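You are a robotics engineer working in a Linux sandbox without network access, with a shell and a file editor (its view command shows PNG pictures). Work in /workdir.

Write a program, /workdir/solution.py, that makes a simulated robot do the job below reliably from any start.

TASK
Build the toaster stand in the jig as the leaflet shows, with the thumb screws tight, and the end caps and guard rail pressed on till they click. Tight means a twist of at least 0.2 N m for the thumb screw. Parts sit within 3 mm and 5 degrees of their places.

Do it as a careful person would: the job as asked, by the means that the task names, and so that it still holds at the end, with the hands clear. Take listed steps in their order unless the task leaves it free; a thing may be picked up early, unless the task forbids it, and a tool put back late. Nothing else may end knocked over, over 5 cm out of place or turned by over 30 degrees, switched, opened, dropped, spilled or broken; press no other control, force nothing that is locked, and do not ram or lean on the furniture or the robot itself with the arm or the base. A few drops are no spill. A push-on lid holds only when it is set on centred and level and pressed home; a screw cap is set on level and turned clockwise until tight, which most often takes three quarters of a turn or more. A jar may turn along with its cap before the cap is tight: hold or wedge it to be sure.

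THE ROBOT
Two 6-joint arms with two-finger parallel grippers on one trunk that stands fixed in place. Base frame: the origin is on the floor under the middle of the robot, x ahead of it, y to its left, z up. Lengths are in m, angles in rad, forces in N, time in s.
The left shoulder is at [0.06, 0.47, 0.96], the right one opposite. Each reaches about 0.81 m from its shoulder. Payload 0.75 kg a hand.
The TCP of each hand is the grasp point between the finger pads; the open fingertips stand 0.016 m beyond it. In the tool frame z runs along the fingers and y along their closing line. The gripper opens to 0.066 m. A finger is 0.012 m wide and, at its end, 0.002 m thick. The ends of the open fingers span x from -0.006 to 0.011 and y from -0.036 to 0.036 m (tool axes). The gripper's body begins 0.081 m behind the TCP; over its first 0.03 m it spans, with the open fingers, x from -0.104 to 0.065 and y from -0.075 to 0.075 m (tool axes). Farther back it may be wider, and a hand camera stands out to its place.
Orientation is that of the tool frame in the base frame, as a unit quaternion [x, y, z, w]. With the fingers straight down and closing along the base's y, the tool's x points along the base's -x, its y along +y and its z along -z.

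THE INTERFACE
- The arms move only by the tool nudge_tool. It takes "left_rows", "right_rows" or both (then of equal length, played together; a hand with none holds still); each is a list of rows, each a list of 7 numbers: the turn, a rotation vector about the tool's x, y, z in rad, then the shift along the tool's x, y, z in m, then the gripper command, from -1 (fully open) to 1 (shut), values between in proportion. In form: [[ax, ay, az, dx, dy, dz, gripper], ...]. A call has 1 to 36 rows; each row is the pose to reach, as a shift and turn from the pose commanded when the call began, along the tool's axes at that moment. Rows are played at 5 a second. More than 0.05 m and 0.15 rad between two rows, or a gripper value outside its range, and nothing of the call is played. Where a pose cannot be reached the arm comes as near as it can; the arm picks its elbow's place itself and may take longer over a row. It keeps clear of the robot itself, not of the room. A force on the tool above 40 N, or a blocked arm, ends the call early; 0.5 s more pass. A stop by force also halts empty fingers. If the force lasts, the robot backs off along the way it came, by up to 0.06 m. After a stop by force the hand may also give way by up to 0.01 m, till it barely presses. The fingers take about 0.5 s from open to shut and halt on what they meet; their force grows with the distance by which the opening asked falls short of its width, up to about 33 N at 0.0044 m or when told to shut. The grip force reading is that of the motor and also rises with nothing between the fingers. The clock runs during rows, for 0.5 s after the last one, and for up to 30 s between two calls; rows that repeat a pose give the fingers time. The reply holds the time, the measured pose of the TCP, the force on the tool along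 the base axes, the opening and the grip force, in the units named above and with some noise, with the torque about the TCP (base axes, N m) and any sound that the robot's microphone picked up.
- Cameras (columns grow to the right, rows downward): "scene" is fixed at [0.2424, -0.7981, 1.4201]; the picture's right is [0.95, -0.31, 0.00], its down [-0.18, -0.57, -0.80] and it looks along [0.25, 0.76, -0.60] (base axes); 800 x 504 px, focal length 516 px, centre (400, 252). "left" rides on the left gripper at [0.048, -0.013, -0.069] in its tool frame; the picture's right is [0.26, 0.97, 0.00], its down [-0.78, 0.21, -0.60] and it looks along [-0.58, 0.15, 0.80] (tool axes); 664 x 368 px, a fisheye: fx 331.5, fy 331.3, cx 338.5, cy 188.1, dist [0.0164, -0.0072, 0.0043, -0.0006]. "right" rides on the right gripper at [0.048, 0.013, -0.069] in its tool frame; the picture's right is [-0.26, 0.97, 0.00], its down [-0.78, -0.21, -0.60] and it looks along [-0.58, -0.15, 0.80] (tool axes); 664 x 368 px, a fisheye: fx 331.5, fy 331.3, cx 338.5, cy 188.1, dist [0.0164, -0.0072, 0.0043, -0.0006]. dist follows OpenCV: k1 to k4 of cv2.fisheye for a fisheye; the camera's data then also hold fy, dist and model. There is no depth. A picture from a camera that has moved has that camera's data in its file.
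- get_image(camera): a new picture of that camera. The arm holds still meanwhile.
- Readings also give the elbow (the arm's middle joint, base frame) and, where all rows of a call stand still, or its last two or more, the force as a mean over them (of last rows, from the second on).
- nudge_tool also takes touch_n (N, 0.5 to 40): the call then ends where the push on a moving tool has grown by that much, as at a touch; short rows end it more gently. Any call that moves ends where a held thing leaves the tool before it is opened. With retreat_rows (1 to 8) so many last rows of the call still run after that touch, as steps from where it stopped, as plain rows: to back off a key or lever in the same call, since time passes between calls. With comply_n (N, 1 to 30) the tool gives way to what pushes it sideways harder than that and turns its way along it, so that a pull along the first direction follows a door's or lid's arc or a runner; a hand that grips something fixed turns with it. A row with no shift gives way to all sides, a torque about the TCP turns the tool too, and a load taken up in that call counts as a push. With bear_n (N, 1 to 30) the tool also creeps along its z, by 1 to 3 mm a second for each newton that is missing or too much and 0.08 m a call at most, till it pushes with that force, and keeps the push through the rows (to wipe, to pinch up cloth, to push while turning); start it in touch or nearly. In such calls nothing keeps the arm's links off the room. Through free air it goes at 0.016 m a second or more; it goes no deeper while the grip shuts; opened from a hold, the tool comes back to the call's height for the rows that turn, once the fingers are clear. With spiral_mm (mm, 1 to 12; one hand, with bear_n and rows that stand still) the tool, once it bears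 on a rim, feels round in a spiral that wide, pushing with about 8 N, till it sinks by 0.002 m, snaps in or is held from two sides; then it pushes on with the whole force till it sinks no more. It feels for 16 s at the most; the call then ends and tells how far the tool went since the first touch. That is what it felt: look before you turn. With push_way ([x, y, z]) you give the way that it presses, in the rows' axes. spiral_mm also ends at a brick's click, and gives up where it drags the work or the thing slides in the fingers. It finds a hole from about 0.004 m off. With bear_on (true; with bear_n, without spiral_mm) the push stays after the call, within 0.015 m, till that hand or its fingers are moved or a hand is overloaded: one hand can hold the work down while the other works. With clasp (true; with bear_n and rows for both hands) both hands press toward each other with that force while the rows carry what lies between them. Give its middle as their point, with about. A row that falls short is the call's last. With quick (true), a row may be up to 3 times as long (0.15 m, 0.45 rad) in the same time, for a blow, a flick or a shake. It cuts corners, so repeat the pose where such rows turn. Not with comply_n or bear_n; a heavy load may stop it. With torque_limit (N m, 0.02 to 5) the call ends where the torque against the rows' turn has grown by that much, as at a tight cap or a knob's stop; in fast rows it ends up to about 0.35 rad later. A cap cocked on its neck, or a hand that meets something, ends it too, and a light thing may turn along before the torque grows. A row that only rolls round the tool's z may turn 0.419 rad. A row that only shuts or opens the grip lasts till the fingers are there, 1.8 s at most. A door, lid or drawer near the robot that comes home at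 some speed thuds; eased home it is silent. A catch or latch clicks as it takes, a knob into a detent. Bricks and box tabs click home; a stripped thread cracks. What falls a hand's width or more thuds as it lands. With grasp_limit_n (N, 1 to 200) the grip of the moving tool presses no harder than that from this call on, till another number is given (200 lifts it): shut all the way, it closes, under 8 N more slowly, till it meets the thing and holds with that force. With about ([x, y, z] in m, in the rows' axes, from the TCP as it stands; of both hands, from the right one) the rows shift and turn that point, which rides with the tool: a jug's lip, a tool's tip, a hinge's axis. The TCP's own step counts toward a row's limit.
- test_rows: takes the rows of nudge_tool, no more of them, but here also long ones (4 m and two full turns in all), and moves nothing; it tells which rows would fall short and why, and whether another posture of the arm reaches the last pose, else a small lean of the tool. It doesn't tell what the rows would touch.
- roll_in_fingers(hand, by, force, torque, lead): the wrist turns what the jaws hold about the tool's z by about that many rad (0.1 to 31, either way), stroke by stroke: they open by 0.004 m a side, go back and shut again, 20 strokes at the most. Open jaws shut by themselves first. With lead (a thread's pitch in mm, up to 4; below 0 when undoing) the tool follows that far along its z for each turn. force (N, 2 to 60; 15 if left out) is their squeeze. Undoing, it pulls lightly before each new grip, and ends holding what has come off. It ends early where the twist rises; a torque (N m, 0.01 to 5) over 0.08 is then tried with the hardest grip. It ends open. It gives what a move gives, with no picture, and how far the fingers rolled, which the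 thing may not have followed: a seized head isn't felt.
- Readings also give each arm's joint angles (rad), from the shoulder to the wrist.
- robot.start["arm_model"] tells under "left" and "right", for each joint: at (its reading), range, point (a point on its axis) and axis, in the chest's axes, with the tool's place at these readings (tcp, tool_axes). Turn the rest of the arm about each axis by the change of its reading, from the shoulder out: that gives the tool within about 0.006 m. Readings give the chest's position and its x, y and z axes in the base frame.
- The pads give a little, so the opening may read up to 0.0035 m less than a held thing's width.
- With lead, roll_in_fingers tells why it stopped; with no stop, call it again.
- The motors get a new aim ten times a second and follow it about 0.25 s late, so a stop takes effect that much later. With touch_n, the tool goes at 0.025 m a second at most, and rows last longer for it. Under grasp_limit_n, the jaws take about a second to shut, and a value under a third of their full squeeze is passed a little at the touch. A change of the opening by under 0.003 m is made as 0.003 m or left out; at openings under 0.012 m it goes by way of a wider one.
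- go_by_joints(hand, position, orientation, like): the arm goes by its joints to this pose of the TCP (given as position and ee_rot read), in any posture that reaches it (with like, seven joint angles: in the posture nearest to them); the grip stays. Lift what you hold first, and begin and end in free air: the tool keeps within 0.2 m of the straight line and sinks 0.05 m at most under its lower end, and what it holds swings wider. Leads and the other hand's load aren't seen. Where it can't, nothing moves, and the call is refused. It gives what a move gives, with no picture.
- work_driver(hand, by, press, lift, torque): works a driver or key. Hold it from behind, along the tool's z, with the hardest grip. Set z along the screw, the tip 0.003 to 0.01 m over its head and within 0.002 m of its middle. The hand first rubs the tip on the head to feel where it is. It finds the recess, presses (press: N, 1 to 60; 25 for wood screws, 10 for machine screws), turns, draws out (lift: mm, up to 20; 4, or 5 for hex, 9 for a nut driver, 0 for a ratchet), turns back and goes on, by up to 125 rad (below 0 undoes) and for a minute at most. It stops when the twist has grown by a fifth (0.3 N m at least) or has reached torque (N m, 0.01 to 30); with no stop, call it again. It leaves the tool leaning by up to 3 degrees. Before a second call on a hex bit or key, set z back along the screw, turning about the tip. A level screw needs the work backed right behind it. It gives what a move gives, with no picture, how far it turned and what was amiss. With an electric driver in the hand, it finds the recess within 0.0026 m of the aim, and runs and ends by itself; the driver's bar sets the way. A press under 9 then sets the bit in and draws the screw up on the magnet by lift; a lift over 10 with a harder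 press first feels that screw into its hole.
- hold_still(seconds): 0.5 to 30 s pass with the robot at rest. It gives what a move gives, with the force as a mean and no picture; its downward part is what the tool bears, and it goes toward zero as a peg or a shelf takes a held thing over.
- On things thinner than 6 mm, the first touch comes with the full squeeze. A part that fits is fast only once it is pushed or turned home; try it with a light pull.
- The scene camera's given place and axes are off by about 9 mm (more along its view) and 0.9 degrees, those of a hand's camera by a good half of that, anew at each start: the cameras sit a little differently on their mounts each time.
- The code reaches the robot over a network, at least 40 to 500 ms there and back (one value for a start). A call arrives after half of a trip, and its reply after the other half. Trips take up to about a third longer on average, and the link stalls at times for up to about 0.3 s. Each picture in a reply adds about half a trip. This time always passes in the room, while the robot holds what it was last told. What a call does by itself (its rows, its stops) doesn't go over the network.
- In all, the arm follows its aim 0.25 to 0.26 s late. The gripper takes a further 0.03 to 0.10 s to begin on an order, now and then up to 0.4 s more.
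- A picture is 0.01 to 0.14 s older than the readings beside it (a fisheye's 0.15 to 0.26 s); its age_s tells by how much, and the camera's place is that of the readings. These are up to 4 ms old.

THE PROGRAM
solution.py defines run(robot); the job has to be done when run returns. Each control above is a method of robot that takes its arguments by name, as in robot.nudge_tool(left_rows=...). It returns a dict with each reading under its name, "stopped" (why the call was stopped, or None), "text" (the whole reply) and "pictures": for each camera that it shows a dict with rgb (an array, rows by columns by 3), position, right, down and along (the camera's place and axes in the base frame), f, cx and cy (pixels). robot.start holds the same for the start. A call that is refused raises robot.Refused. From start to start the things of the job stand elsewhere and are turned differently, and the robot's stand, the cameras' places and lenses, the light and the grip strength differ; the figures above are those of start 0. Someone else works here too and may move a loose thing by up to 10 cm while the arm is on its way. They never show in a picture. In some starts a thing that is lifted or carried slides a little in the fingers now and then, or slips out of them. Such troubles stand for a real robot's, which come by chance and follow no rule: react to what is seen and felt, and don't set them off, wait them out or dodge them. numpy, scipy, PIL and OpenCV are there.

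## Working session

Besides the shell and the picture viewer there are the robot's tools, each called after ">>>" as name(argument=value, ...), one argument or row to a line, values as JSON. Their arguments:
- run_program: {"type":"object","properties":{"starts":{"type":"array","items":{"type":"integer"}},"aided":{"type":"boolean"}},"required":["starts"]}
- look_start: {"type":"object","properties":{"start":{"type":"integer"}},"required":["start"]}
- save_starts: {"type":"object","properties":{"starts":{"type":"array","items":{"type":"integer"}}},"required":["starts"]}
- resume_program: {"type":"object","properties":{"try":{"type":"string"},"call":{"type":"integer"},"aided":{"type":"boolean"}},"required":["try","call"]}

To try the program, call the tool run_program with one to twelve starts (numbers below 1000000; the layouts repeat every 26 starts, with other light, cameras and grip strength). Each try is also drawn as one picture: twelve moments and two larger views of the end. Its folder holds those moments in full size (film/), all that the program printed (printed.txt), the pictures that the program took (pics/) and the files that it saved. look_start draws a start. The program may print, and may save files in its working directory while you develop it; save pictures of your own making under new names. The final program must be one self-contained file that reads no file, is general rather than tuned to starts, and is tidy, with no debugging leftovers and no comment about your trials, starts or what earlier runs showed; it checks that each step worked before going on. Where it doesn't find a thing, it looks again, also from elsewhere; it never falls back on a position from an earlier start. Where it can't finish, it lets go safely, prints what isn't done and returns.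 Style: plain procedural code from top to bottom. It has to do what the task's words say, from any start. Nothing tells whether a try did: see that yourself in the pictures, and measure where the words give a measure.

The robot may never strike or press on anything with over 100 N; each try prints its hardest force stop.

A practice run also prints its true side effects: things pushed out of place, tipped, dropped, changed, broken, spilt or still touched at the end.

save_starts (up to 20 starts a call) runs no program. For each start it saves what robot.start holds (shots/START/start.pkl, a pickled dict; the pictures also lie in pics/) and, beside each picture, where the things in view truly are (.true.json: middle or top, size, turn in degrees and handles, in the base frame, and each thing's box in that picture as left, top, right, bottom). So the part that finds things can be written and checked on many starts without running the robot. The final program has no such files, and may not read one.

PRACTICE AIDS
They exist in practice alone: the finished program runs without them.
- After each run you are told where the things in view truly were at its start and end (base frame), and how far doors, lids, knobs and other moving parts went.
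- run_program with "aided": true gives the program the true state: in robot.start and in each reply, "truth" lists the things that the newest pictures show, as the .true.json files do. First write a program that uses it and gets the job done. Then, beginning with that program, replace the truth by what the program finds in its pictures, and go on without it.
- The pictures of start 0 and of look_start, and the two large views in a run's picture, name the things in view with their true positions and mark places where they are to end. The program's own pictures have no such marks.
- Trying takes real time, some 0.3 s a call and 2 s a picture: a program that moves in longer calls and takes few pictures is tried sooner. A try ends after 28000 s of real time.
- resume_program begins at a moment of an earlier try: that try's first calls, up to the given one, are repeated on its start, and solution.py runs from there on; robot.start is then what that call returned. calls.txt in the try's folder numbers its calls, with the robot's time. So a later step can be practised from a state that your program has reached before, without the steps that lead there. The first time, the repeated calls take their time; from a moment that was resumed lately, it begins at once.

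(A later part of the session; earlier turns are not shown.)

```bash
cd /workdir; cat src/g_move.py src/m_fasten.py; grep -n "^def " src/f_plan.py src/i_find.py src/d_arms.py src/c_vision.py src/a_base.py | cut -c1-170; cat L.sh sub.py
```

```text
# ---------------------------------------------------------------- moving
# A joint sags under weight and trails its aim by a band of friction; the aims allow for both.

SAG = np.array([0, 2.4, 2.5, 12, 4, 0]) * 1e-3
SOFTNESS = np.array([10, 5, 6, 30, 15, 30]) * 1e-3
BAND, BAND_PER_WEIGHT = np.array([2, 4.5, 6, 2.5, 3, 2.8]) * 1e-3, np.array([0, 1.2, 0, 0, 0, 0]) * 1e-3


class Trouble(Exception):
    """A step has not gone as planned."""


def grip_for(opening):
    return float(np.clip(1 - opening / 0.033, -1, 1))


def torques_from(links, force, point):
    return (np.cross(point[..., None, :] - links.points, force[..., None, :]) * links.axes).sum(-1)


def sag_and_band(arm, q):
    links = chain(arm, q, arm.shoulder)
    own = weight_torques(links, 0.0)
    load = 0 * own
    if arm.held:
        middle = (links.tool @ arm.held.pose @ np.append(arm.held.form.centre, 1))[..., :3]
        load = torques_from(links, -9.81 * load_of(arm) * Z, middle)
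    return SAG * own + SOFTNESS * load, BAND + BAND_PER_WEIGHT * np.abs(own + load)


def aims_for(arm, path):
    sags, bands = sag_and_band(arm, np.vstack([arm.q, path]))
    lead, before, aims = np.clip(arm.aim + sags[0] - arm.q, -bands[0], bands[0]), arm.q, []
    for q, sag, band in zip(path, sags[1:], bands[1:]):
        lead, before = np.clip(lead + 25 * (q - before), -band, band), q
        aims.append(q - sag + lead)
    return np.array(aims)


def paced(arm, corners, speed=1.0, wary=False):
    """Joint angles row by row along straight pieces, starting and ending gently; if wary, slower near things."""
    fine = np.vstack([corners[0]] + [joint_line(a, b, 0.002) for a, b in zip(corners, corners[1:])])
    if wary:
        speed = speed * np.clip(np.repeat(arm_gap(arm, fine[1::8]), 8)[:len(fine) - 1] / FAR, 0.3, 1)
    tools = chain(arm, fine, arm.shoulder).tool
    shifts = np.linalg.norm(np.diff(tools[:, :3, 3], axis=0), axis=1)
    turns = np.linalg.norm(rotvec_of(tools[1:, :3, :3] @ np.swapaxes(tools[:-1, :3, :3], 1, 2)), axis=1)
    effort = np.maximum.reduce([shifts / 0.04, turns / 0.11, np.abs(np.diff(fine, axis=0)).max(1) / 0.18]) / speed
    effort = np.concatenate([[0], np.cumsum(effort + 1e-9)])
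    pace = np.ones(int(effort[-1]) + 2)
    pace[[0, -1]] = 0.5
    at = np.cumsum(pace) / pace.sum() * effort[-1]
    return np.column_stack([np.interp(at, effort, joint) for joint in fine.T])


def rows_to(arm, aims, quick):
    """Rows for the first aims that fit into one call, and the aims that are left; long steps are halved."""
    aims, most = np.vstack([arm.aim, aims]), 2.5 if quick else 1
    for _ in range(6):
        tools = chain(arm, aims, arm.shoulder).tool
        steps = inverse(tools[:-1]) @ tools[1:]
        long = np.linalg.norm(steps[:, :3, 3], axis=1) > 0.048 * most
        long |= np.linalg.norm(rotvec_of(steps[:, :3, :3]), axis=1) > 0.135 * most
        if not long.any():
            break
        at = np.nonzero(long)[0]
        aims = np.insert(aims, at + 1, (aims[at] + aims[at + 1]) / 2, 0)
    local = inverse(tools[0]) @ tools[1:37]
    rows = np.column_stack([rotvec_of(local[:, :3, :3]), local[:, :3, 3], np.full(len(local), arm.grip)])
    rows = rows[np.cumsum(np.linalg.norm(rows[:, :3], axis=1) > 2.2) == 0]
    return rows, aims[1:len(rows) + 1], aims[len(rows) + 1:]


def play(arm, aims, free=True, **options):
    """Send the aims. After a move through free air, where the joints came to rest shows what the aim truly is."""
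    for _ in range(20):
        rows, sent, aims = rows_to(arm, aims, options.get("quick"))
        expected = arm.q
        for aim, sag, band in zip(sent, *sag_and_band(arm, sent)):
            expected = np.clip(expected, aim + sag - band, aim + sag + band)
        try:
            reply = world.robot.nudge_tool(**{arm.name + "_rows": rows.tolist()}, **options)
        except world.robot.Refused as refusal:
            raise Trouble(f"a move was refused: {refusal}") from None
        take_reading(reply)
        world.clicks += any(line.startswith("heard") and ("snap" in line or "click" in line) for line in reply["text"].splitlines())
        arm.aim = arm.q.copy() if reply["stopped"] else sent[-1]
        if reply["stopped"]:
            break
        if not len(aims):
            arm.aim = arm.aim + 0.6 * free * (arm.q - expected)
            break
    for each in world.arms.values():
        if each.held and (each.opening < 0.3 * each.width - MM or each is arm and "left the tool" in str(reply["stopped"])):
            forget(each.held)
            each.held = None
            raise Trouble("it has slipped out of the fingers")
    return reply


def follow(arm, path, **options):
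    aims = aims_for(arm, np.array(path))
    return play(arm, np.vstack([aims, aims[-1]]), **options)


def straight(A, B, pitch=0.004):
    """Poses on the straight way from one to another."""
    step = step_between(A, B)
    count = int(max(norm(step[3:]), 0.15 * norm(step[:3])) / pitch) + 1
    return np.array([moved(A, step * (k + 1) / count) for k in range(count)])


def glide(arm, *poses, speed=0.4, start=None, **options):
    """Move the tool in straight lines through the poses; False if the move was stopped."""
    corners = [arm.pose if start is None else start, *poses]
    path = [paced(arm, readings_for(arm, [A, *straight(A, B)]), speed) for A, B in zip(corners, poses)]
    return not follow(arm, np.vstack(path), **options)["stopped"]


def set_grip(arm, grip):
    arm.grip = grip
    play(arm, np.array([arm.aim]), free=False)


def off_target(arm, target, points, way):
    """How far some points of the tool are from where the target wants them: across a way at most, and along it."""
    miss = carry(arm.pose, points) - carry(target, points)
    along = miss @ way
    return np.linalg.norm(miss - along[:, None] * way, axis=1).max(), along.mean()


def bring(arm, target, points, way, tolerance, tries=4):
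    """Come to a pose along a way, again and again until some points of the tool are near enough to their places."""
    for attempt in range(tries):
        run_up = [shifted(target, -0.004 * way)] if attempt or abs(off_target(arm, target, points, way)[1]) < 0.003 else []
        if not glide(arm, *run_up, target):
            return False
        across, along = off_target(arm, target, points, way)
        trace("bring", across / MM, along / MM)  #D
        if across < tolerance * (1 + 0.2 * attempt) and abs(along) < 2 * MM:
            break
    return True


def travel(arm, q, tries=((0.025, 400),)):
    """Go to these joint angles clear of everything; each try names the room wanted and the patience in planning."""
    for wanted, patience in tries:
        corners = route(arm, q, wanted, patience)
        if corners is not None:
            return not follow(arm, paced(arm, [arm.q, *corners], 1 - load_of(arm), wary=True))["stopped"]
    trace("no route")  #D
    return False


# ---------------------------------------------------------------- screws

KNOB, KNOB_MARGIN, STROKE_STEP, PITCH, TIGHT = 0.0252, 0.006, 6 * DEG, 0.001, 0.2


def screw_frame(seat):
    """The seat of a screw, with the base's axes as far as the shelf is level."""
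    T = goal_of(seat)
    return pose(T[:3, 3], axes_from(T[:3, 2], Y))


def stroke_poses(seat, grip, angles, height):
    return np.array([screw_frame(seat) @ pose(height * Z, turn(angle * Z)) @ grip for angle in angles])


def stroke_costs(arm, tools, screw):
    """How hard it is to have the open hand at each of a row of poses on a knob."""
    gaps = room_gap(hand_at(arm, tools, np.full(len(tools), KNOB + 2 * KNOB_MARGIN)), obstacles([screw]))
    return reach_cost(arm, 0, tools, raised(tools, 0.006), backed(tools, 0.02)) + 2 * ramp(gaps, 7 * MM, 0) + 9 * (gaps < 2 * MM)


def stroke_plan(arm, seat):
    """The grip on a knob and the angles, clockwise, of the stroke that turns it fastest and with most ease."""
    angles, best = -np.arange(81) * STROKE_STEP, Record(merit=0)
    for grip, _, cost in pinches((0, 0, 21), X, -Z, KNOB / MM, range(-85, 86, 5), [7, 11]):
        tools = stroke_poses(seat, grip, angles, 0)
        costs = stroke_costs(arm, tools, seat.thing) + cost
        swings = np.abs(np.diff(readings_for(arm, tools), axis=0)).max(1)
        for first in range(60):
            for last in range(first + 1, first + 21):
                if max(costs[first], costs[last]) > 5 or swings[last - 1] > 0.4:
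                    break
                merit = (last - first) / (1 + costs[first:last + 1].max()) / (4 + 1.2 * np.maximum(swings[first:last], 0.15).sum())
                if merit > best.merit:
                    best = Record(merit=merit, arm=arm, grip=grip, angles=angles[first:last + 1])
    return best


def swing(arm, poses, grip):
    """Shut or open the fingers, then go briskly through some poses; gives the twist about the upright at the end."""
    arm.grip = grip
    aims = aims_for(arm, paced(arm, readings_for(arm, poses), 2))
    return play(arm, np.vstack([arm.aim, aims, aims[-1]]), free=grip < 1, quick=True)[arm.name + "_wrist_torque"][2]


def start_thread(arm, seat):
    """Turn a screw that has just been set in, as far as the hand comes with it."""
    axis = screw_frame(seat)
    tools = np.array([turned(arm.pose, -k * STROKE_STEP * axis[:3, 2], axis[:3, 3]) for k in range(21)])
    q = readings_for(arm, tools)
    easy = (stroke_costs(arm, tools, arm.held) < 4) & (gap_between(arm, q) > 0.02)
    count = np.cumprod(easy[1:] & (np.abs(np.diff(q, axis=0)).max(1) < 0.4)).sum()
    if count:
        follow(arm, paced(arm, readings_for(arm, raised(tools[:count + 1], -2 * MM))), free=False)
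    seat.turned = count * STROKE_STEP


def return_stroke(arm, poses):
    swing(arm, poses[::-1], grip_for(KNOB + 2 * KNOB_MARGIN))
    across, along = off_target(arm, poses[0], [PADS], poses[0][:3, 2])
    if across > 2 * MM or abs(along) > 2.5 * MM:
        approach(arm, poses[0], 0, 1.2 * MM)


def twist_borne(arm, poses):
    """The most twist that the shut fingers put on a knob, over what the same steps take with open fingers."""
    felt = []
    for grip in (arm.grip, 1.0):
        felt.append([swing(arm, poses[k:k + 2], grip) for k in range(len(poses) - 1)])
        return_stroke(arm, poses)
    trace("twists", np.array(felt) * 10)  #D
    return np.max(np.subtract(felt[1], felt[0]))


def tighten(seat):
    """Turn a screw stroke by stroke till it is down and the fingers, at their hardest grip, slip on its knob."""
    screw = seat.thing
    plan = max((stroke_plan(arm, seat) for arm in world.arms.values()), key=lambda each: each.merit)
    if not plan.merit:
        raise Trouble("it is out of reach")
    arm, twists = plan.arm, []
    trace("stroke", arm.name, plan.merit, plan.angles[[0, -1]] / DEG, np.arccos(-plan.grip[2, 2]) / DEG)  #D

    def poses():
        return stroke_poses(seat, plan.grip, plan.angles, max(RESTING["screw"] - PITCH * seat.turned / (2 * np.pi), 0))

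    if gap_between(arm, readings_for(arm, poses())).min() < FAR:
        park(other_arm(arm))
    arm.grip = grip_for(KNOB + 2 * KNOB_MARGIN)
    go_to(arm, backed(poses()[0], BACK_OFF))
    look_at(arm.name, screw)
    if not (approach(arm, poses()[0], 0.02, 1.5 * MM) and approach(arm, poses()[0], 0, 1.2 * MM)):
        let_go(arm, KNOB + 2 * KNOB_MARGIN)
        raise Trouble("the fingers do not get to its knob")
    down, twist = 2 * np.pi * RESTING["screw"] / PITCH, 0
    for last in max(seat.turned, down) + np.array([1.2, 2.5, 4, 7]):
        for _ in range(200):
            if seat.turned > last:
                break
            twists.append(swing(arm, raised(poses(), -1.5 * MM), 1.0))
            seat.turned += np.ptp(plan.angles)
            return_stroke(arm, poses())
            if len(twists) > 4 and min(twists[-2:]) > np.median(twists) + TIGHT:
                break
        trace("turned", seat.turned / 2 / np.pi, np.array(twists[-8:]) * 10, np.median(twists or [0]))  #D
        twist = twist_borne(arm, poses()[:6])
        if twist > TIGHT + 0.03:
            break
    glide(arm, backed(arm.pose, BACK_OFF))
    unsettle_stand()
    set_place(screw, raised(goal_of(seat), 0.003), size_of(1, (0.5, 0.5, 3)), seat.base)
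    for watcher, far in ((arm, 0.16), (other_arm(arm), 0.2), (arm, 0.25)):
        if go_to_see(watcher, carry(goal_of(seat), (0, 0, 0.014)), 0.1, far, [carry(goal_of(seat), (0, 0, 0.2))], 10 * DEG):
            view = look_at(watcher.name, screw)
            trace("down?", view.fits[screw.name], height_over(screw, goal_of(seat)) / MM, twist, snap(view))  #D
            if shows(view, screw) and height_over(screw, goal_of(seat)) < 1.5 * MM:
                break
    else:
        seat.turned = down * (1 - height_over(screw, goal_of(seat)) / RESTING["screw"])
        raise Trouble("it has not gone down")
    if twist < TIGHT:
        raise Trouble("it is not felt to be tight")
    seat.fast = True


# ---------------------------------------------------------------- push fits

def press(arm, point, forces):
    """Bear down on a point harder and harder till it clicks; the aims allow for the give of the joints."""
    q, clicks, height = arm.q, world.clicks, arm.pose[2, 3]
    give = SOFTNESS * torques_from(true_links(arm), Z, point)
    for force in forces:
        aim = np.clip(aims_for(arm, q[None])[0] - force * give, LOW - 0.1, HIGH)
        reply = play(arm, np.linspace(arm.aim, aim, 4)[[1, 2, 3, 3]], free=False)
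        rd(arm, "press %d sunk %.1f" % (force, (height - arm.pose[2, 3]) / MM))  #D
        if world.clicks > clicks or reply["stopped"] or arm.pose[2, 3] < height - 7 * MM:
            break
    follow(arm, [arm.q, arm.q], free=False)
    unsettle_stand()
    return world.clicks > clicks


def press_on_top(seat):
    """Press a part home with the tips of the shut fingers."""
    thing = seat.thing
    top = np.array([0, 0, thing.form.high[2]])
    azimuths = range(0, 180, 10) if seat.kind == "cap" else range(-40, 41, 10)
    tilts = range(-80, 81, 10) if seat.kind == "cap" else (-75, -65, -55, 55, 65, 75)
    tools = place(thing) @ [grip for a in azimuths for grip, _, _ in pinches(top / MM, turn(a * DEG * Z) @ X, -Z, 0, tilts, [12])]
    options = []
    for arm in world.arms.values():
        touching = tools.copy()
        for _ in range(12):
            touching[room_gap(hand_at(arm, touching, np.zeros(len(tools))), [(thing.form, place(thing))]) < 0, 2, 3] += MM
        costs = reach_cost(arm, 0, touching, raised(touching, 0.02), raised(touching, -0.03)) + RANDOM.random(len(tools))
        costs += room_cost(arm, raised(touching, -2 * MM), np.full(len(tools), -2 * MARGINS[-1]), 0.02, obstacles([thing]))[0]
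        options.append((costs.min(), arm, touching[costs.argmin()]))
    cost, arm, T = min(options, key=lambda option: option[0])
    if not np.isfinite(cost):
        raise Trouble("it is out of reach")
    arm.grip, grip = 1.0, inverse(place(thing)) @ T
    go_to(arm, raised(T, 0.02))
    look_at(arm.name, thing)
    T = place(thing) @ grip
    bring(arm, raised(T, 0.004), [PADS], -Z, 1.2 * MM, 3)
    glide(arm, raised(T, -0.003), speed=0.15, free=False)
    seat.fast = press(arm, carry(place(thing), top), (15, 22, 29, 35, 40))
    glide(arm, raised(T, 0.03), free=False)
    if not seat.fast:
        raise Trouble("it has not clicked")
src/f_plan.py:9:def finger_balls():
src/f_plan.py:21:def body_balls(sign):
src/f_plan.py:32:def hand_balls(arm, opening):
src/f_plan.py:37:def placed_balls(T, balls):
src/f_plan.py:42:def link_balls(links):
src/f_plan.py:48:def gaps_to(balls, placed):
src/f_plan.py:70:def box_gap(a, b):
src/f_plan.py:75:def gap_to(balls, form, T):
src/f_plan.py:79:def room_gap(balls, placed):
src/f_plan.py:85:def ball_gap(balls, others):
src/f_plan.py:96:def obstacles(skip=(), walls=True):
src/f_plan.py:101:def arm_balls(arm, links, opening):
src/f_plan.py:105:def gap_between(arm, q):
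src/f_plan.py:111:def arm_gap(arm, q, opening=None):
src/f_plan.py:123:def weight_cost(thing, poses, grips):
src/f_plan.py:130:def least_bend(mass):
src/f_plan.py:135:def joint_span(a, b):
src/f_plan.py:139:def joint_line(a, b, pitch):
src/f_plan.py:143:def waypoints(arm, goal, count):
src/f_plan.py:159:def shortened(corners, is_clear):
src/f_plan.py:174:def burdens(arm, q):
src/f_plan.py:181:def route(arm, goal, wanted, patience):
src/i_find.py:22:def depths_of(view):
src/i_find.py:34:def strange_edges(view):
src/i_find.py:45:def field_of(views, tones, low, high, pitch):
src/i_find.py:71:def cells_of(field, points):
src/i_find.py:78:def probes_of(kind, tone):
src/i_find.py:91:def proposals(kind, field):
src/i_find.py:131:def apart_from(A, B):
src/i_find.py:136:def best_views(kind, views, T, count):
src/i_find.py:143:def try_pose(kind, views, T, slacks=(4.0, 1.0)):
src/i_find.py:158:def overlap(kind, T):
src/i_find.py:165:def tray_places(kind):
src/i_find.py:171:def usual_places(kind):
src/i_find.py:179:def variants(kind, T):
src/i_find.py:191:def rough_score(kind, views, T, blockers):
src/i_find.py:201:def best_pose(kind, views, poses, count, likely=()):
src/i_find.py:213:def blank(field, form, T):
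src/i_find.py:224:def judged(kind, found, field):
src/i_find.py:236:def next_find(kind, views, field):
src/i_find.py:250:def missing(kinds):
src/i_find.py:254:def take_in(kind, views, field):
src/i_find.py:275:def note_bearers():
src/i_find.py:284:def search_in(kinds, views, low, high, pitch):
src/d_arms.py:11:def spin(angle, axis):
src/d_arms.py:22:def chain(arm, q, shoulder):
src/d_arms.py:41:def joint_rates(links):
src/d_arms.py:46:def joints_for(arm, T, shoulder):
src/d_arms.py:62:def weight_torques(links, load):
src/d_arms.py:83:def load_of(arm):
src/d_arms.py:87:def joint_errors(arm, q):
src/d_arms.py:91:def true_shoulder(arm):
src/d_arms.py:95:def true_links(arm, q=None):
src/d_arms.py:104:def readings_for(arm, T):
src/d_arms.py:113:def leeway(q):
src/d_arms.py:118:def read_joints(arm, reading):
src/c_vision.py:8:def project(view, local):
src/c_vision.py:21:def pixels_of(view, points):
src/c_vision.py:25:def rays_of(view, pixels):
src/c_vision.py:39:def in_picture(view, pixels, border=3):
src/c_vision.py:47:def read_at(image, pixels):
src/c_vision.py:56:def make_view(camera, picture):
src/c_vision.py:68:def kept(make):
src/c_vision.py:79:def packed(maps, blur=0):
src/c_vision.py:84:def blurred(image, blur):
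src/c_vision.py:89:def image_of(view):
src/c_vision.py:93:def contrast(slope, level):
src/c_vision.py:99:def ramp(value, low, high):
src/c_vision.py:104:def thin_edges(view):
src/c_vision.py:122:def edge_maps(view, blur):
src/c_vision.py:129:def tone_maps(view, blur):
src/c_vision.py:153:def look_up(make, view, blur, layer, pixels):
src/c_vision.py:160:def outline(view, form, T, blockers=None, fingers=None, spacing=3.0, hulls=True):
src/c_vision.py:190:def find_edges(view, line, reach):
src/c_vision.py:212:def pull_of(line, shift, blur):
src/c_vision.py:219:def map_score(view, line, pixels, blur):
src/c_vision.py:228:def search(sights, spread, count=1500):
src/a_base.py:20:def trace(*a): pass  #D
src/a_base.py:21:def mark_point(*a): pass  #D
src/a_base.py:26:def unit(v):
src/a_base.py:31:def norm(v):
src/a_base.py:35:def skew(v):
src/a_base.py:39:def turn(rotvec):
src/a_base.py:43:def rotvec_of(R):
src/a_base.py:47:def pose(p=(0, 0, 0), R=None):
src/a_base.py:55:def inverse(T):
src/a_base.py:59:def carry(T, points):
src/a_base.py:63:def shifted(T, shift):
src/a_base.py:67:def turned(T, rotvec, about=None):
src/a_base.py:74:def moved(T, step):
src/a_base.py:79:def step_between(A, B):
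src/a_base.py:83:def step_at(source, target):
src/a_base.py:90:def both(R):
src/a_base.py:96:def yaw_of(T):
src/a_base.py:100:def axes_from(z, y):
src/a_base.py:107:def any_axes(z):
src/a_base.py:113:def loft(bottom, top, tone):
src/a_base.py:135:def oblong(x, y, half_x, half_y, z):
src/a_base.py:139:def box(x, y, half_x, half_y, low, high, tone):
src/a_base.py:143:def circle(centre, radius, axis=Z, n=20):
src/a_base.py:148:def rod(a, b, radius, tone, end_radius=None, n=20):
src/a_base.py:155:def mark(outline, normal=Z, closed=True):
src/a_base.py:166:def scattered(points, count):
src/a_base.py:175:def shape(pieces, pitch=1.0):
src/a_base.py:212:def middle_of(form, T):
src/a_base.py:216:def placed_planes(form, T):
src/a_base.py:221:def gather(placed):
src/a_base.py:230:def joined(*records):
src/a_base.py:234:def crossings(eye, rays, length, pieces, margin):
src/a_base.py:251:def hidden(eye, points, pieces, margin):
#!/bin/bash
# L.sh RUN from to [extra grep -v pattern]
awk -v a=$2 -v b=$3 '$1>=a && $1<=b' /workdir/runs/$1/log.txt | grep -v -E "bring|find | CK |doubt|${4:-@@@}" | sed -E 's/^([0-9]+) [0-9]+\/[0-9]+/\1/; s/ cross brace//; s/ thumb screw//' | cut -c1-${W:-125}
def sub(f,a,b):
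    f='/workdir/src/'+f+('' if f.endswith('.py') else '.py');s=open(f).read();assert s.count(a)==1,(f,a,s.count(a));open(f,'w').write(s.replace(a,b))
def cut(f,a,b,new=''):
    """replace from marker a up to (not including) marker b"""
    f='/workdir/src/'+f+('' if f.endswith('.py') else '.py');s=open(f).read();assert s.count(a)==1,(f,a,s.count(a));i=s.index(a);j=s.index(b,i+1) if b else len(s);open(f,'w').write(s[:i]+new+s[j:])
```

```bash
cd /workdir; ls runs | tail -20; for r in 034_start89 034_start91 034_start93 035_start99 035_start100 035_start102 035_start98 035_start94 035_start96 035_start101; do echo == $r; a=$(grep -m1 "CK rail" runs/$r/log.txt | cut -d' ' -f1); b=$(grep -m1 "CK hook" runs/$r/log.txt | cut -d' ' -f1); echo $a $b; grep -c . runs/$r/log.txt;  ./L.sh $r $a ${b:-9999} "view |tray |before|shut|lifted" | head -${N:-24}; done
```

```text
033_start82
033_start83
033_start84
033_start85
033_start86
034_start89
034_start91
034_start93
035_start100
035_start101
035_start102
035_start103
035_start111
035_start90
035_start94
035_start95
035_start96
035_start97
035_start98
035_start99
== 034_start89
981 1057
986
981 PLAN rail 15 direct 0.80 l t60 az71 m9 [-59  -6  64] -> l t61 az-17 m9 [-59  -6  64] guard rail 0
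994 held far 0.66 79.0 [2.5 2.7 3.7 -3.7 5.7 -1.2]
994 held 0.59 77.0 [-0.0 0.0 -0.0 0.1 0.1 -0.2] op 3.4
994 PLAN rail 15 direct 0.83 l t60 az70 m5 [-58  -4  62] -> l t61 az-19 m9 [-58  -4  62] guard rail 0
999 held 0.81 184.0 [-0.2 1.7 0.7 0.2 0.8 -2.5] op 3.4
1006 sink 7.00 is 13.6 1.33 3.40
1007 wiggled 5.70
1008 sink -1.00 is 3.55 1.02 2.60
1009 sink -2.00 is -0.96 0.65 2.40
1012 press 13 sunk 1.6 p [622.9 15.6 986.1] F [11.2 -13.0 21.4] T*10 [0.6 2.2 1.1] op 2.40 ff 30.3 lag [-2.1 40.3 13.4 22.6 2
1013 press 20 sunk 3.1 p [621.4 15.6 984.6] F [-2.1 1.4 27.9] T*10 [-3.0 -1.0 -2.7] op 1.70 ff 30.3 lag [-4.8 66.4 30.7 33.5 
1014 !! nudge_tool stopped in row 4 (left hand): the force on the tool passed its limit at 42 N (the readings are from after 
1014 press 26 sunk 2.6 p [621.5 15.9 985.1] F [-8.7 9.4 -1.8] T*10 [-0.9 -2.3 -2.0] op 1.70 ff 31.0 lag [0.0 0.0 0.0 0.0 0.0 
1024 TROUBLE it is not in its seat
1024 PLAN rail 15 direct 0.17 r t56 az5 m9 [57 -5 64] -> r t60 az-0 m9 [57 -5 64] guard rail 0
1036 held 0.73 90.0 [0.0 -0.0 -0.0 0.0 -0.0 0.0] op 2.6
1036 PLAN rail 15 direct 0.11 r t56 az5 m5 [56 -4 63] -> r t60 az3 m9 [56 -4 63] guard rail 0
1040 held 0.75 134.0 [0.4 2.9 0.3 0.4 -0.2 -0.5] op 2.6
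1047 sink 7.00 is 9.76 2.19 2.60
1048 sink -1.00 is 1.25 2.43 2.60
1049 sink -2.00 is 0.44 2.41 2.60
1052 press 13 sunk 1.2 p [624.6 -98.8 988.7] F [16.0 11.5 15.7] T*10 [-1.9 -0.3 -0.7] op 2.60 ff 31.0 lag [3.2 19.0 22.1 29.2
1053 !! nudge_tool None (heard: snap)
1053 press 20 sunk 1.7 p [624.9 -98.6 988.2] F [-9.6 -12.2 23.4] T*10 [-1.2 -3.6 4.2] op 2.60 ff 31.2 lag [3.2 59.9 36.4 41.0
== 034_start91
881 984
970
881 PLAN rail 15 direct 1.77 l t69 az41 m9 [-66  -2  62] -> l t69 az-49 m9 [-66  -2  62] guard rail 0
895 held 0.92 74.0 [0.0 -0.0 0.0 -0.1 0.0 0.1] op 4.8
895 PLAN rail 15 direct 1.77 l t69 az41 m5 [-66  -2  63] -> l t70 az-49 m9 [-66  -2  63] guard rail 0
902 held 0.89 180.0 [-0.6 -0.1 0.5 -0.3 0.1 -0.1] op 4.8
909 sink 7.00 is 13.6 1.31 4.80
910 wiggled 10.8
911 wiggled 10.5
915 held 0.86 202.0 [-0.0 -2.0 0.4 0.5 -0.2 -0.1] op 4.8
923 sink 7.00 is 14.2 1.59 4.80
924 wiggled 13.1
925 wiggled 4.96
926 sink -1.00 is 2.55 6.41 4.80
927 sink -2.00 is 1.10 6.93 4.80
933 held 0.79 205.0 [-0.2 -2.2 0.7 1.6 0.3 -1.5] op 4.8
941 sink 7.00 is 10.7 0.42 4.80
942 wiggled 9.01
943 sink -1.00 is 1.74 1.26 4.80
944 sink -2.00 is 1.23 1.31 4.80
947 TROUBLE it does not go in
947 PLAN rail 15 direct 1.17 l t71 az-55 m5 [-66   0  62] -> l t71 az-54 m9 [-66   0  62] guard rail 0
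951 held 0.81 234.0 [0.4 -5.2 1.0 1.3 1.3 -1.5] op 4.8
960 sink 7.00 is 12.7 3.04 4.80
961 wiggled 12.5
962 wiggled 11.8
== 034_start93
1118 1165
947
1118 PLAN rail 15 hand over 2.08 l t45 az91 m9 [-57  -4  65] -> r t70 az42 m9 [ 3  5 64]  0
1130 held 0.75 61.0 [-0.0 0.0 -0.0 0.0 0.0 -0.1] op 2.2
1130 PLAN rail 15 hand over 2.04 l t45 az90 m5 [-58  -3  63] -> r t41 az64 m9 [-4  4 65]  0
1133 held far 0.73 66.0 [-8.9 -8.1 9.4 12.4 -20.6 -6.0]
1133 held 0.64 58.0 [0.1 2.4 -0.4 0.4 0.3 -1.7] op 2.2
1145 held 0.95 53.0 [0.0 -0.0 -0.0 0.1 -0.0 -0.1] op 4.3
1145 PLAN rail 15 direct 0.36 r t41 az62 m5 [-6  3 64] -> r t47 az20 m9 [-6  3 64] guard rail 0
1149 held 0.75 151.0 [0.1 -0.4 0.1 0.0 0.0 -0.6] op 2.9
1155 sink 7.00 is 13.1 2.58 2.90
1156 wiggled 7.00
1157 sink -1.00 is 1.74 1.44 2.70
1158 sink -2.00 is 0.17 2.20 2.70
1161 !! nudge_tool None (heard: snap)
1161 press 13 sunk 1.3 p [633.3 -141.1 989.5] F [9.0 5.0 11.9] T*10 [2.2 -0.3 0.0] op 2.60 ff 28.6 lag [2.6 12.9 27.3 5.0 17.
1165 PLAN hook 27 direct 2.48 r t3 az-2 m9 [-8  0 22] -> r t0 az-29 m9 [-8  0 22] hook 2 0
== 035_start99
989 1035
843
989 PLAN rail 15 direct 0.85 l t61 az72 m9 [-59  -6  64] -> l t61 az-17 m9 [-59  -6  64] guard rail 0
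1010 held far 0.65 82.0 [-3.9 5.4 8.3 -7.7 7.3 -5.4]
1010 held 0.58 76.0 [-0.0 0.0 -0.0 0.0 0.1 -0.2] op 4.9
1013 held far 0.73 127.0 [0.3 4.1 2.1 -4.5 3.4 -4.5]
1013 held 0.64 115.0 [-0.0 0.0 0.0 0.1 0.2 -0.1] op 4.9
1013 PLAN rail 15 direct 0.78 l t61 az71 m5 [-58  -9  65] -> l t61 az-19 m9 [-58  -9  65] guard rail 0
1017 held 0.86 211.0 [-0.3 1.6 0.3 1.4 0.6 1.7] op 4.9
1024 sink 7.00 is 7.38 1.07 4.90
1025 sink -1.00 is 4.12 0.98 4.90
1026 sink -2.00 is 2.12 2.21 4.60
1031 !! nudge_tool None (heard: snap)
1031 press 13 sunk 1.9 p [625.3 14.0 990.4] F [15.9 -14.7 20.5] T*10 [-0.2 1.8 2.4] op 4.90 ff 32.5 lag [1.0 39.5 20.7 29.0 2
1035 PLAN hook 27 direct 2.56 r t12 az-2 m9 [-10   0  21] -> r t10 az-1 m9 [-10   0  21] hook 2 0
== 035_start100
1062 1114
887
1062 PLAN rail 15 hand over 2.07 l t52 az-51 m9 [-60   5  66] -> r t53 az111 m9 [ 0 -5 66]  0
1074 held 0.76 150.0 [0.0 0.0 0.0 0.0 -0.0 0.0] op 4.8
1074 PLAN rail 15 hand over 1.99 l t52 az-51 m5 [-61   5  67] -> r t31 az60 m9 [34 -4 65]  0
1076 held 0.84 150.0 [-0.6 0.8 0.1 -1.2 0.3 1.4] op 4.8
1087 held 0.86 46.0 [0.0 0.0 0.0 0.0 0.0 -0.2] op 4.3
1087 PLAN rail 15 direct 0.48 r t33 az61 m5 [33 -3 64] -> r t47 az21 m9 [33 -3 64] guard rail 0
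1091 held 0.83 128.0 [-0.0 -0.5 0.2 -0.3 -0.3 0.8] op 4.3
1103 sink 7.00 is 3.10 0.41 2.90
1104 sink -1.00 is 0.39 2.53 2.90
1105 sink -2.00 is -0.23 2.91 2.90
1110 !! nudge_tool None (heard: snap)
1110 press 13 sunk 2.0 p [678.0 -171.9 987.5] F [10.7 3.7 20.4] T*10 [3.8 -1.8 1.3] op 2.60 ff 32.5 lag [1.2 35.5 23.9 5.4 32
1114 PLAN hook 26 direct 2.56 r t2 az-27 m9 [-8  0 22] -> r t0 az-174 m9 [-8  0 22] hook 2 0
== 035_start102
1018 1066
892
1018 PLAN rail 15 hand over 2.01 l t70 az-41 m9 [-32   6  64] -> r t45 az31 m9 [57 -6 63]  0
1031 held 0.82 132.0 [-0.1 0.0 0.0 -0.0 -0.0 -0.0] op 4.7
1031 PLAN rail 15 hand over 2.09 l t70 az-41 m5 [-31   4  64] -> r t75 az15 m9 [57 -6 63]  0
1033 held 0.85 128.0 [-0.1 0.7 -0.1 -0.6 0.1 -1.1] op 4.7
1043 held far 0.78 76.0 [0.6 -4.8 -11.5 15.8 1.0 1.3]
1043 held 0.72 76.0 [-0.0 -0.0 -0.0 -0.0 0.1 0.0] op 2.9
1043 PLAN rail 15 direct 0.50 r t76 az16 m5 [57 -5 62] -> r t75 az-0 m9 [57 -5 62] guard rail 0
1047 held 0.81 135.0 [0.0 -0.2 0.4 1.0 -0.6 -1.4] op 2.9
1055 sink 7.00 is 6.52 0.29 2.90
1056 sink -1.00 is 3.31 1.27 2.90
1057 sink -2.00 is 1.78 1.78 2.60
1062 !! nudge_tool None (heard: snap)
1062 press 13 sunk 1.1 p [679.9 -148.1 987.8] F [10.7 5.0 19.4] T*10 [-2.7 -1.7 -5.8] op 2.50 ff 32.7 lag [3.1 37.5 28.3 31.4
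1066 PLAN hook 27 direct 2.68 r t12 az-2 m9 [-10   0  21] -> r t10 az1 m9 [-10   0  21] hook 2 0
== 035_start98
1039 1089
1072
1039 PLAN rail 15 hand over 1.98 l t47 az-70 m9 [-59   5  66] -> r t23 az40 m9 [ 4 -4 65]  0
1051 held 0.78 135.0 [-0.0 0.0 0.0 0.0 -0.0 -0.1] op 4.6
1051 PLAN rail 15 hand over 2.02 l t47 az-70 m5 [-58   4  66] -> r t31 az116 m9 [32 -4 66]  0
1055 held 0.82 130.0 [1.2 -0.2 0.1 -0.2 0.0 -0.2] op 4.6
1066 held 0.87 68.0 [0.0 -0.0 -0.0 -0.0 -0.0 -0.0] op 4.6
1066 PLAN rail 15 direct 0.33 r t33 az116 m5 [32 -4 65] -> r t60 az54 m9 [32 -4 65] guard rail 0
1070 held 0.86 126.0 [-0.2 0.6 -0.1 -0.3 -0.2 -0.1] op 4.6
1077 sink 7.00 is 9.43 0.63 4.60
1078 sink -1.00 is 1.78 1.32 4.60
1079 sink -2.00 is 1.07 1.89 4.60
1085 !! nudge_tool None (heard: snap)
1085 press 13 sunk 1.3 p [670.6 -230.4 990.8] F [6.7 2.8 20.4] T*10 [1.9 -2.5 -2.8] op 5.00 ff 32.5 lag [-2.9 34.8 25.1 -38.8
1089 PLAN hook 27 direct 2.62 r t15 az-7 m9 [-10   0  21] -> r t10 az-1 m9 [-10   0  21] hook 3 0
== 035_start94
930 987
926
930 PLAN rail 15 hand over 1.91 l t64 az57 m9 [-60  -6  64] -> r t57 az107 m9 [ 6 -3 64]  0
944 held far 0.63 98.0 [0.8 3.6 -0.2 -5.0 -5.4 -0.7]
944 held 0.55 98.0 [0.0 0.0 -0.0 0.0 -0.0 0.0] op 2.6
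946 held far 0.76 182.0 [1.0 1.9 1.6 -4.0 -2.3 1.3]
946 held 0.69 178.0 [0.0 -0.0 -0.0 0.0 0.0 0.0] op 2.6
946 PLAN rail 15 hand over 1.92 l t65 az57 m5 [-59  -1  61] -> r t59 az83 m9 [ 4 -4 65]  0
950 held far 0.67 101.0 [-1.3 0.5 -0.7 -2.1 -2.7 2.2]
950 held 0.67 101.0 [0.2 3.0 1.4 -1.3 0.3 -5.3] op 2.6
962 held 0.95 49.0 [0.0 0.0 0.0 0.3 0.0 -0.1] op 2.9
962 PLAN rail 15 direct 0.38 r t59 az85 m5 [ 5 -2 63] -> r t47 az22 m9 [ 5 -2 63] guard rail 0
966 held 0.87 106.0 [-0.1 -0.1 0.1 0.6 -0.5 -0.7] op 2.9
975 sink 7.00 is 12.2 2.62 2.90
976 wiggled 6.54
977 sink -1.00 is 0.53 2.75 2.60
978 sink -2.00 is -1.02 3.51 2.70
983 !! nudge_tool None (heard: snap)
983 press 13 sunk 2.1 p [687.1 -243.5 986.5] F [15.3 5.9 12.4] T*10 [-0.8 0.9 -1.5] op 2.10 ff 32.5 lag [0.4 14.5 22.6 1.9 22
987 PLAN hook 27 direct 5.83 r t37 az-60 m5 [-5  8 20] -> r t50 az-90 m9 [-5  8 20] hook 1 0
== 035_start96
1075
797
1075 PLAN rail 15 direct 0.69 l t61 az70 m9 [-59  -6  64] -> l t61 az-17 m9 [-59  -6  64] guard rail 0
1088 held far 0.72 96.0 [1.5 1.2 0.0 0.8 1.3 -0.3]
1088 held 0.70 95.0 [-0.0 0.0 -0.0 -0.0 0.0 0.0] op 2.9
1088 PLAN rail 15 direct 0.71 l t61 az70 m5 [-60  -5  63] -> l t61 az-19 m9 [-60  -5  63] guard rail 0
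1092 held 0.78 211.0 [0.2 1.6 0.8 -1.5 0.6 -0.6] op 2.9
1103 sink 7.00 is 9.85 2.61 2.90
1104 sink -1.00 is 9.43 2.61 2.90
1105 wiggled 1.65
1106 sink -2.00 is 3.30 0.33 2.30
1111 press 13 sunk 5.4 p [624.1 20.1 986.7] F [3.2 -3.8 15.7] T*10 [-1.9 -3.8 -2.3] op 2.20 ff 32.9 lag [-0.2 35.5 24.5 7.6 1
1112 press 20 sunk 5.8 p [620.5 19.8 986.2] F [3.6 -3.4 16.5] T*10 [-1.9 -3.0 -1.8] op 2.20 ff 32.7 lag [-1.4 35.4 27.4 13.8 
1113 press 26 sunk 7.6 p [620.6 20.1 984.5] F [9.6 -11.2 34.4] T*10 [0.7 2.7 2.8] op 1.60 ff 32.9 lag [-4.4 89.1 38.1 29.7 29
1124 TROUBLE it is not in its seat
1124 PLAN rail 15 direct 0.16 r t62 az56 m9 [66 -2 62] -> r t60 az55 m9 [66 -2 62] guard rail 0
1135 held 0.95 64.0 [0.0 0.0 -0.0 0.0 0.0 -0.0] op 4.7
1135 PLAN rail 15 direct 0.10 r t62 az56 m5 [66 -1 63] -> r t60 az54 m9 [66 -1 63] guard rail 0
1139 held 0.88 192.0 [0.4 0.3 -0.4 -0.3 -0.0 0.3] op 4.7
1148 sink 7.00 is 12.9 1.18 4.70
1149 wiggled 12.6
1150 wiggled 9.76
1151 sink -1.00 is 9.59 2.56 4.90
1152 wiggled 9.13
1153 wiggled 9.06
1157 held 0.81 128.0 [1.0 1.2 0.7 -1.6 0.5 -0.2] op 4.7
== 035_start101
916
649
916 PLAN rail 15 direct 0.77 l t61 az73 m9 [-59  -6  64] -> l t61 az-17 m9 [-59  -6  64] guard rail 0
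929 held far 0.68 80.0 [3.6 5.4 10.4 -7.6 15.8 -4.5]
929 held 0.59 76.0 [-0.0 0.0 -0.0 0.0 0.0 -0.1] op 2.7
929 PLAN rail 15 direct 0.77 l t61 az72 m5 [-59  -6  64] -> l t61 az-17 m9 [-59  -6  64] guard rail 0
935 held far 0.71 193.0 [3.9 0.5 5.2 -0.1 3.7 -1.1]
935 held 0.71 182.0 [-0.0 0.0 -0.0 0.0 0.0 -0.1] op 2.1
944 sink 7.00 is 11.9 1.51 2.10
945 wiggled 4.21
946 sink -1.00 is 5.75 2.10 2.10
947 wiggled 1.13
948 sink -2.00 is -0.73 1.11 2.10
953 press 13 sunk 32.0 p [617.9 23.3 956.0] F [-4.1 4.5 2.6] T*10 [-0.5 -1.2 -0.7] op 1.80 ff 32.9 lag [-0.6 4.0 -17.1 7.0 4.
964 TROUBLE it is not in its seat
964 PLAN rail 15 direct 0.98 l t55 az-53 m9 [-66  -2  62] -> l t60 az-54 m9 [-66  -2  62] guard rail 0
972 TROUBLE the fingers have missed it
990 PLAN none
998 PLAN none
```

```bash
cd /workdir; cat t48.py | head -40; sed -n 160,253p src/c_vision.py; sed -n 96,135p src/f_plan.py; df -h . | tail -1; nproc
```

```text
exec(open('/workdir/final.py').read());exec(open('/workdir/devx.py').read())
import glob,re
resume(None,'035_start99',283)
def worst(arm,q,mass):
    L=chain(arm,q,arm.shoulder);fr=(BAND+BAND_PER_WEIGHT*abs(weight_torques(L,mass)))/SOFTNESS
    A=np.linalg.inv(joint_rates(L).T)[3:]*fr
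    return max(norm(A@np.array(s)) for s in itertools.product((-1,1),repeat=6))
for d in sorted(glob.glob('/workdir/runs/035*'))[:12:2]:
    C=pickle.load(open(d+'/lite.pkl','rb'));R=[];S=[]
    for i,(k,kw,r) in enumerate(C):
        if k!='nudge_tool': continue
        n='left' if 'left_rows' in kw else 'right';q=np.delete(r[n+'_joint angles'],2);w=worst(world.arms[n],q,0)
        if r['stopped']: S.append(int(w))
        elif kw[n+'_rows'][-1][6]<.9: R.append((w,norm(r[n+'_force'])))
    R=np.array(R);print(d[-3:],'ratio q90 %.2f q99 %.2f'%tuple(np.quantile(R[:,1]/R[:,0],(.9,.99))),'w max %.0f'%R[:,0].max(),'F max %.0f'%R[:,1].max(),'stops at',S[:8])
a=world.arms['right']
for q in ([1,.1,1.6,0,1,0],[1,.25,1.3,0,1,0],[1,.4,1.0,0,1,0],[1,.68,1.63,-1.9,1.25,.7],[1,.8,1.4,-1.9,1.25,.7],[1,1,1.25,1,.8,0],[1,.45,1.3,1.4,.9,0]): print(q,'%.0f %.0f'%(worst(a,np.array(q),0),worst(a,np.array(q),.5)))
def outline(view, form, T, blockers=None, fingers=None, spacing=3.0, hulls=True):
    """The visible edge points of a placed shape, with their pixels and how these move with it."""
    eye = view.pose[:3, 3]
    to = form.points - carry(inverse(T), eye)
    distance = np.linalg.norm(to, axis=1)
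    left, right = (to * form.left).sum(1) / distance, (to * form.right).sum(1) / distance
    rim = left * right < 0
    keep = rim | ((left < -0.05) & (right < -0.05) & ~form.smooth)
    across = np.linalg.norm(np.cross(to, form.tangents), axis=1) / distance
    keep &= form.rank < form.pitch * across / distance * view.focal[0] / spacing
    index = np.nonzero(keep)[0]
    points = carry(T, form.points[index])
    local = (points - eye) @ view.pose[:3, :3]
    pixels = project(view, local)
    keep = in_picture(view, pixels) & (local[:, 2] > 0.01)
    for pieces, margin in ((blockers, -0.15 * MM), (fingers, 0.8 * MM)):
        if pieces is not None and keep.any():
            keep[keep] = ~hidden(eye, points[keep], pieces, margin)
    index, points, local, pixels = index[keep], points[keep], local[keep], pixels[keep]
    slope = np.stack([project(view, local + 1e-5 * axis) - pixels for axis in view.pose[:3, :3]], -1) / 1e-5
    along = unit(np.einsum("nij,nj->ni", slope, form.tangents[index] @ T[:3, :3].T))
    normal = np.column_stack([-along[:, 1], along[:, 0]])
    outward = np.einsum("nij,nj->ni", slope, (form.left + form.right)[index] @ T[:3, :3].T)
    normal *= np.where((normal * outward).sum(1) < 0, -1, 1)[:, None]
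    lever = (points - T[:3, 3])[:, None, :]
    motion = np.concatenate([np.cross(lever, slope), slope], -1)
    return Record(index=index, points=points, pixels=pixels, normal=normal, motion=motion, slope=slope,
                  rate=np.einsum("ni,nij->nj", normal, motion), rim=rim[index], tone=form.tone[index])


def find_edges(view, line, reach):
    """For each point of an outline the few strongest edges across it: their offsets and strengths."""
    offsets = np.arange(-reach - 1, reach + 1.25, 0.5)
    along = np.column_stack([-line.normal[:, 1], line.normal[:, 0]])[:, None]
    at = line.pixels[:, None] + offsets[None, :, None] * line.normal[:, None]
    colours = sum(read_at(image_of(view), at + side * along) for side in (-1, 0, 1)) / 3
    slope = colours[:, 2:] - colours[:, :-2]
    size = np.sqrt((slope ** 2).mean(-1))
    strength = contrast(slope, colours[:, 1:-1].mean(-1))
    dark = (line.tone == TONES.index("dark")) & line.rim
    strength *= np.where(dark[:, None] & (slope.sum(-1) < 0), 0.25, 1)
    coloured = TONE_WEIGHTS[line.tone] > 1
    inside = look_up(tone_maps, view, 0, line.tone[:, None], at[:, 1:-1] - 2.5 * line.normal[:, None]) if coloured.any() else 0
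    strength *= np.where(coloured[:, None], 0.15 + 0.85 * inside, 1)
    before, middle, after = size[:, :-2], size[:, 1:-1], size[:, 2:]
    strength = np.where((middle >= before) & (middle > after), strength[:, 1:-1], 0)
    place = offsets[2:-2] + 0.25 * (before - after) / np.minimum(before - 2 * middle + after, -1e-6)
    best = np.argsort(-strength, 1)[:, :4]
    line.found = np.clip(np.take_along_axis(place, best, 1), -reach - 1, reach + 1)
    line.strength = np.take_along_axis(strength, best, 1)


def pull_of(line, shift, blur):
    """Where the edges near each point draw it, and how firmly."""
    near = line.strength * np.exp(-0.5 * ((line.found - shift[:, None]) / blur) ** 2)
    total = near.sum(1)
    return (near * line.found).sum(1) / np.maximum(total, 1e-9), total / (total + 0.25)


def map_score(view, line, pixels, blur):
    layer = np.round(np.arctan2(line.normal[:, 1], line.normal[:, 0]) / (np.pi / 8)).astype(int) % 8
    score = look_up(edge_maps, view, blur, layer, pixels) @ np.where(line.rim, 1.0, 0.6)
    weight = TONE_WEIGHTS[line.tone] * line.rim
    pixels, across, tone = pixels[:, weight > 0], (blur + 1) * line.normal[weight > 0], line.tone[weight > 0]
    inside, outside = (look_up(tone_maps, view, blur, tone, pixels + side * across) for side in SIDES)
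    return score + (inside - 0.6 * outside) @ weight[weight > 0]


def search(sights, spread, count=1500):
    """The step, drawn from a spread, that lays the outlines best on their pictures' edges.

    A sight is a view, an outline and the matrix that maps the step to that outline's own step.
    """
    sights = [(view, line, line.motion @ M) for view, line, M in sights if len(line.index)]
    if not sights:
        return np.zeros(len(spread))
    values, vectors = np.linalg.eigh(spread)
    root = vectors * np.sqrt(np.maximum(values, 0))
    moves = [(motion @ root).astype(np.float32) for _, _, motion in sights]
    every = np.concatenate(moves).reshape(-1, len(spread))
    sizes, ways = np.linalg.eigh(every.T @ every / len(every) * 2)
    sizes = np.sqrt(np.maximum(sizes, 1e-9))
    total = sum(len(line.index) for _, line, _ in sights)
    tries = np.vstack([np.zeros(len(spread)), RANDOM.normal(size=(count, len(spread))) * 1.2])
    blurs = [b for b in (8, 4, 2) if b < sizes.max() * 0.7] + [2, 1, 1]
    for blur in blurs:
        score = -0.5 * (tries ** 2).sum(1) * (0.01 * total + 0.3)
        for (view, line, _), move in zip(sights, moves):
            pixels = line.pixels.astype(np.float32) + np.tensordot(tries.astype(np.float32), move, (1, 2))
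            score += map_score(view, line, pixels, blur)
        best = tries[np.argsort(-score)[:count // 40]]
        jitter = RANDOM.normal(size=(count // 2, len(spread))) * np.minimum(0.6, 0.6 * blur / sizes) @ ways.T
        tries = np.vstack([best, best[(RANDOM.random(count // 2) ** 2 * len(best)).astype(int)] + jitter])
    return root @ best[0]
def obstacles(skip=(), walls=True):
    placed = [(thing.form, place(thing)) for thing in world.things if not any(thing is other for other in skip)]
    return placed + world.walls + [(FORMS["stand"], np.eye(4))] if walls else placed


def arm_balls(arm, links, opening):
    return np.concatenate([placed_balls(links.tool, hand_balls(arm, opening)), link_balls(links)], -2)


def gap_between(arm, q):
    """For one or many sets of joint angles, how near the arm comes to the other one."""
    other = other_arm(arm)
    return ball_gap(arm_balls(arm, true_links(arm, q), 0.05), arm_balls(other, true_links(other), 0.05))


def arm_gap(arm, q, opening=None):
    """For one or many sets of joint angles, how near the arm and its load come to anything."""
    links, other = true_links(arm, q), other_arm(arm)
    balls = arm_balls(arm, links, arm.opening if opening is None else opening)
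    if arm.held:
        balls = np.concatenate([balls, placed_balls(links.tool @ arm.held.pose, arm.held.form.balls)], -2)
    gap = room_gap(balls, obstacles([arm.held]))
    others = arm_balls(other, true_links(other), other.opening) + (0, 0, 0, 0.008)
    gap = np.minimum(gap, ball_gap(balls, np.vstack([others[:2 * len(FINGER_BALLS):5], others[2 * len(FINGER_BALLS):]])))
    return np.minimum(gap, links.tool[..., 0, 3] - 0.18)


def weight_cost(thing, poses, grips):
    """How near the thing's weight comes to twisting it out of each grip."""
    lever = (inverse(grips) @ np.append(thing.form.centre, 1))[..., :3]
    torques = 9.81 * thing.mass * np.cross(lever, (poses @ grips)[..., 2, :3])
    return ((torques / HOLDING_TORQUES) ** 2).sum(-1)


def least_bend(mass):
    """With the elbow straighter than this, friction and a load together read as a force that stops the arm."""
    return 4.4 * mass - 0.6


def joint_span(a, b):
/dev/vda        252G  6.1G   76G   8% /
2
```

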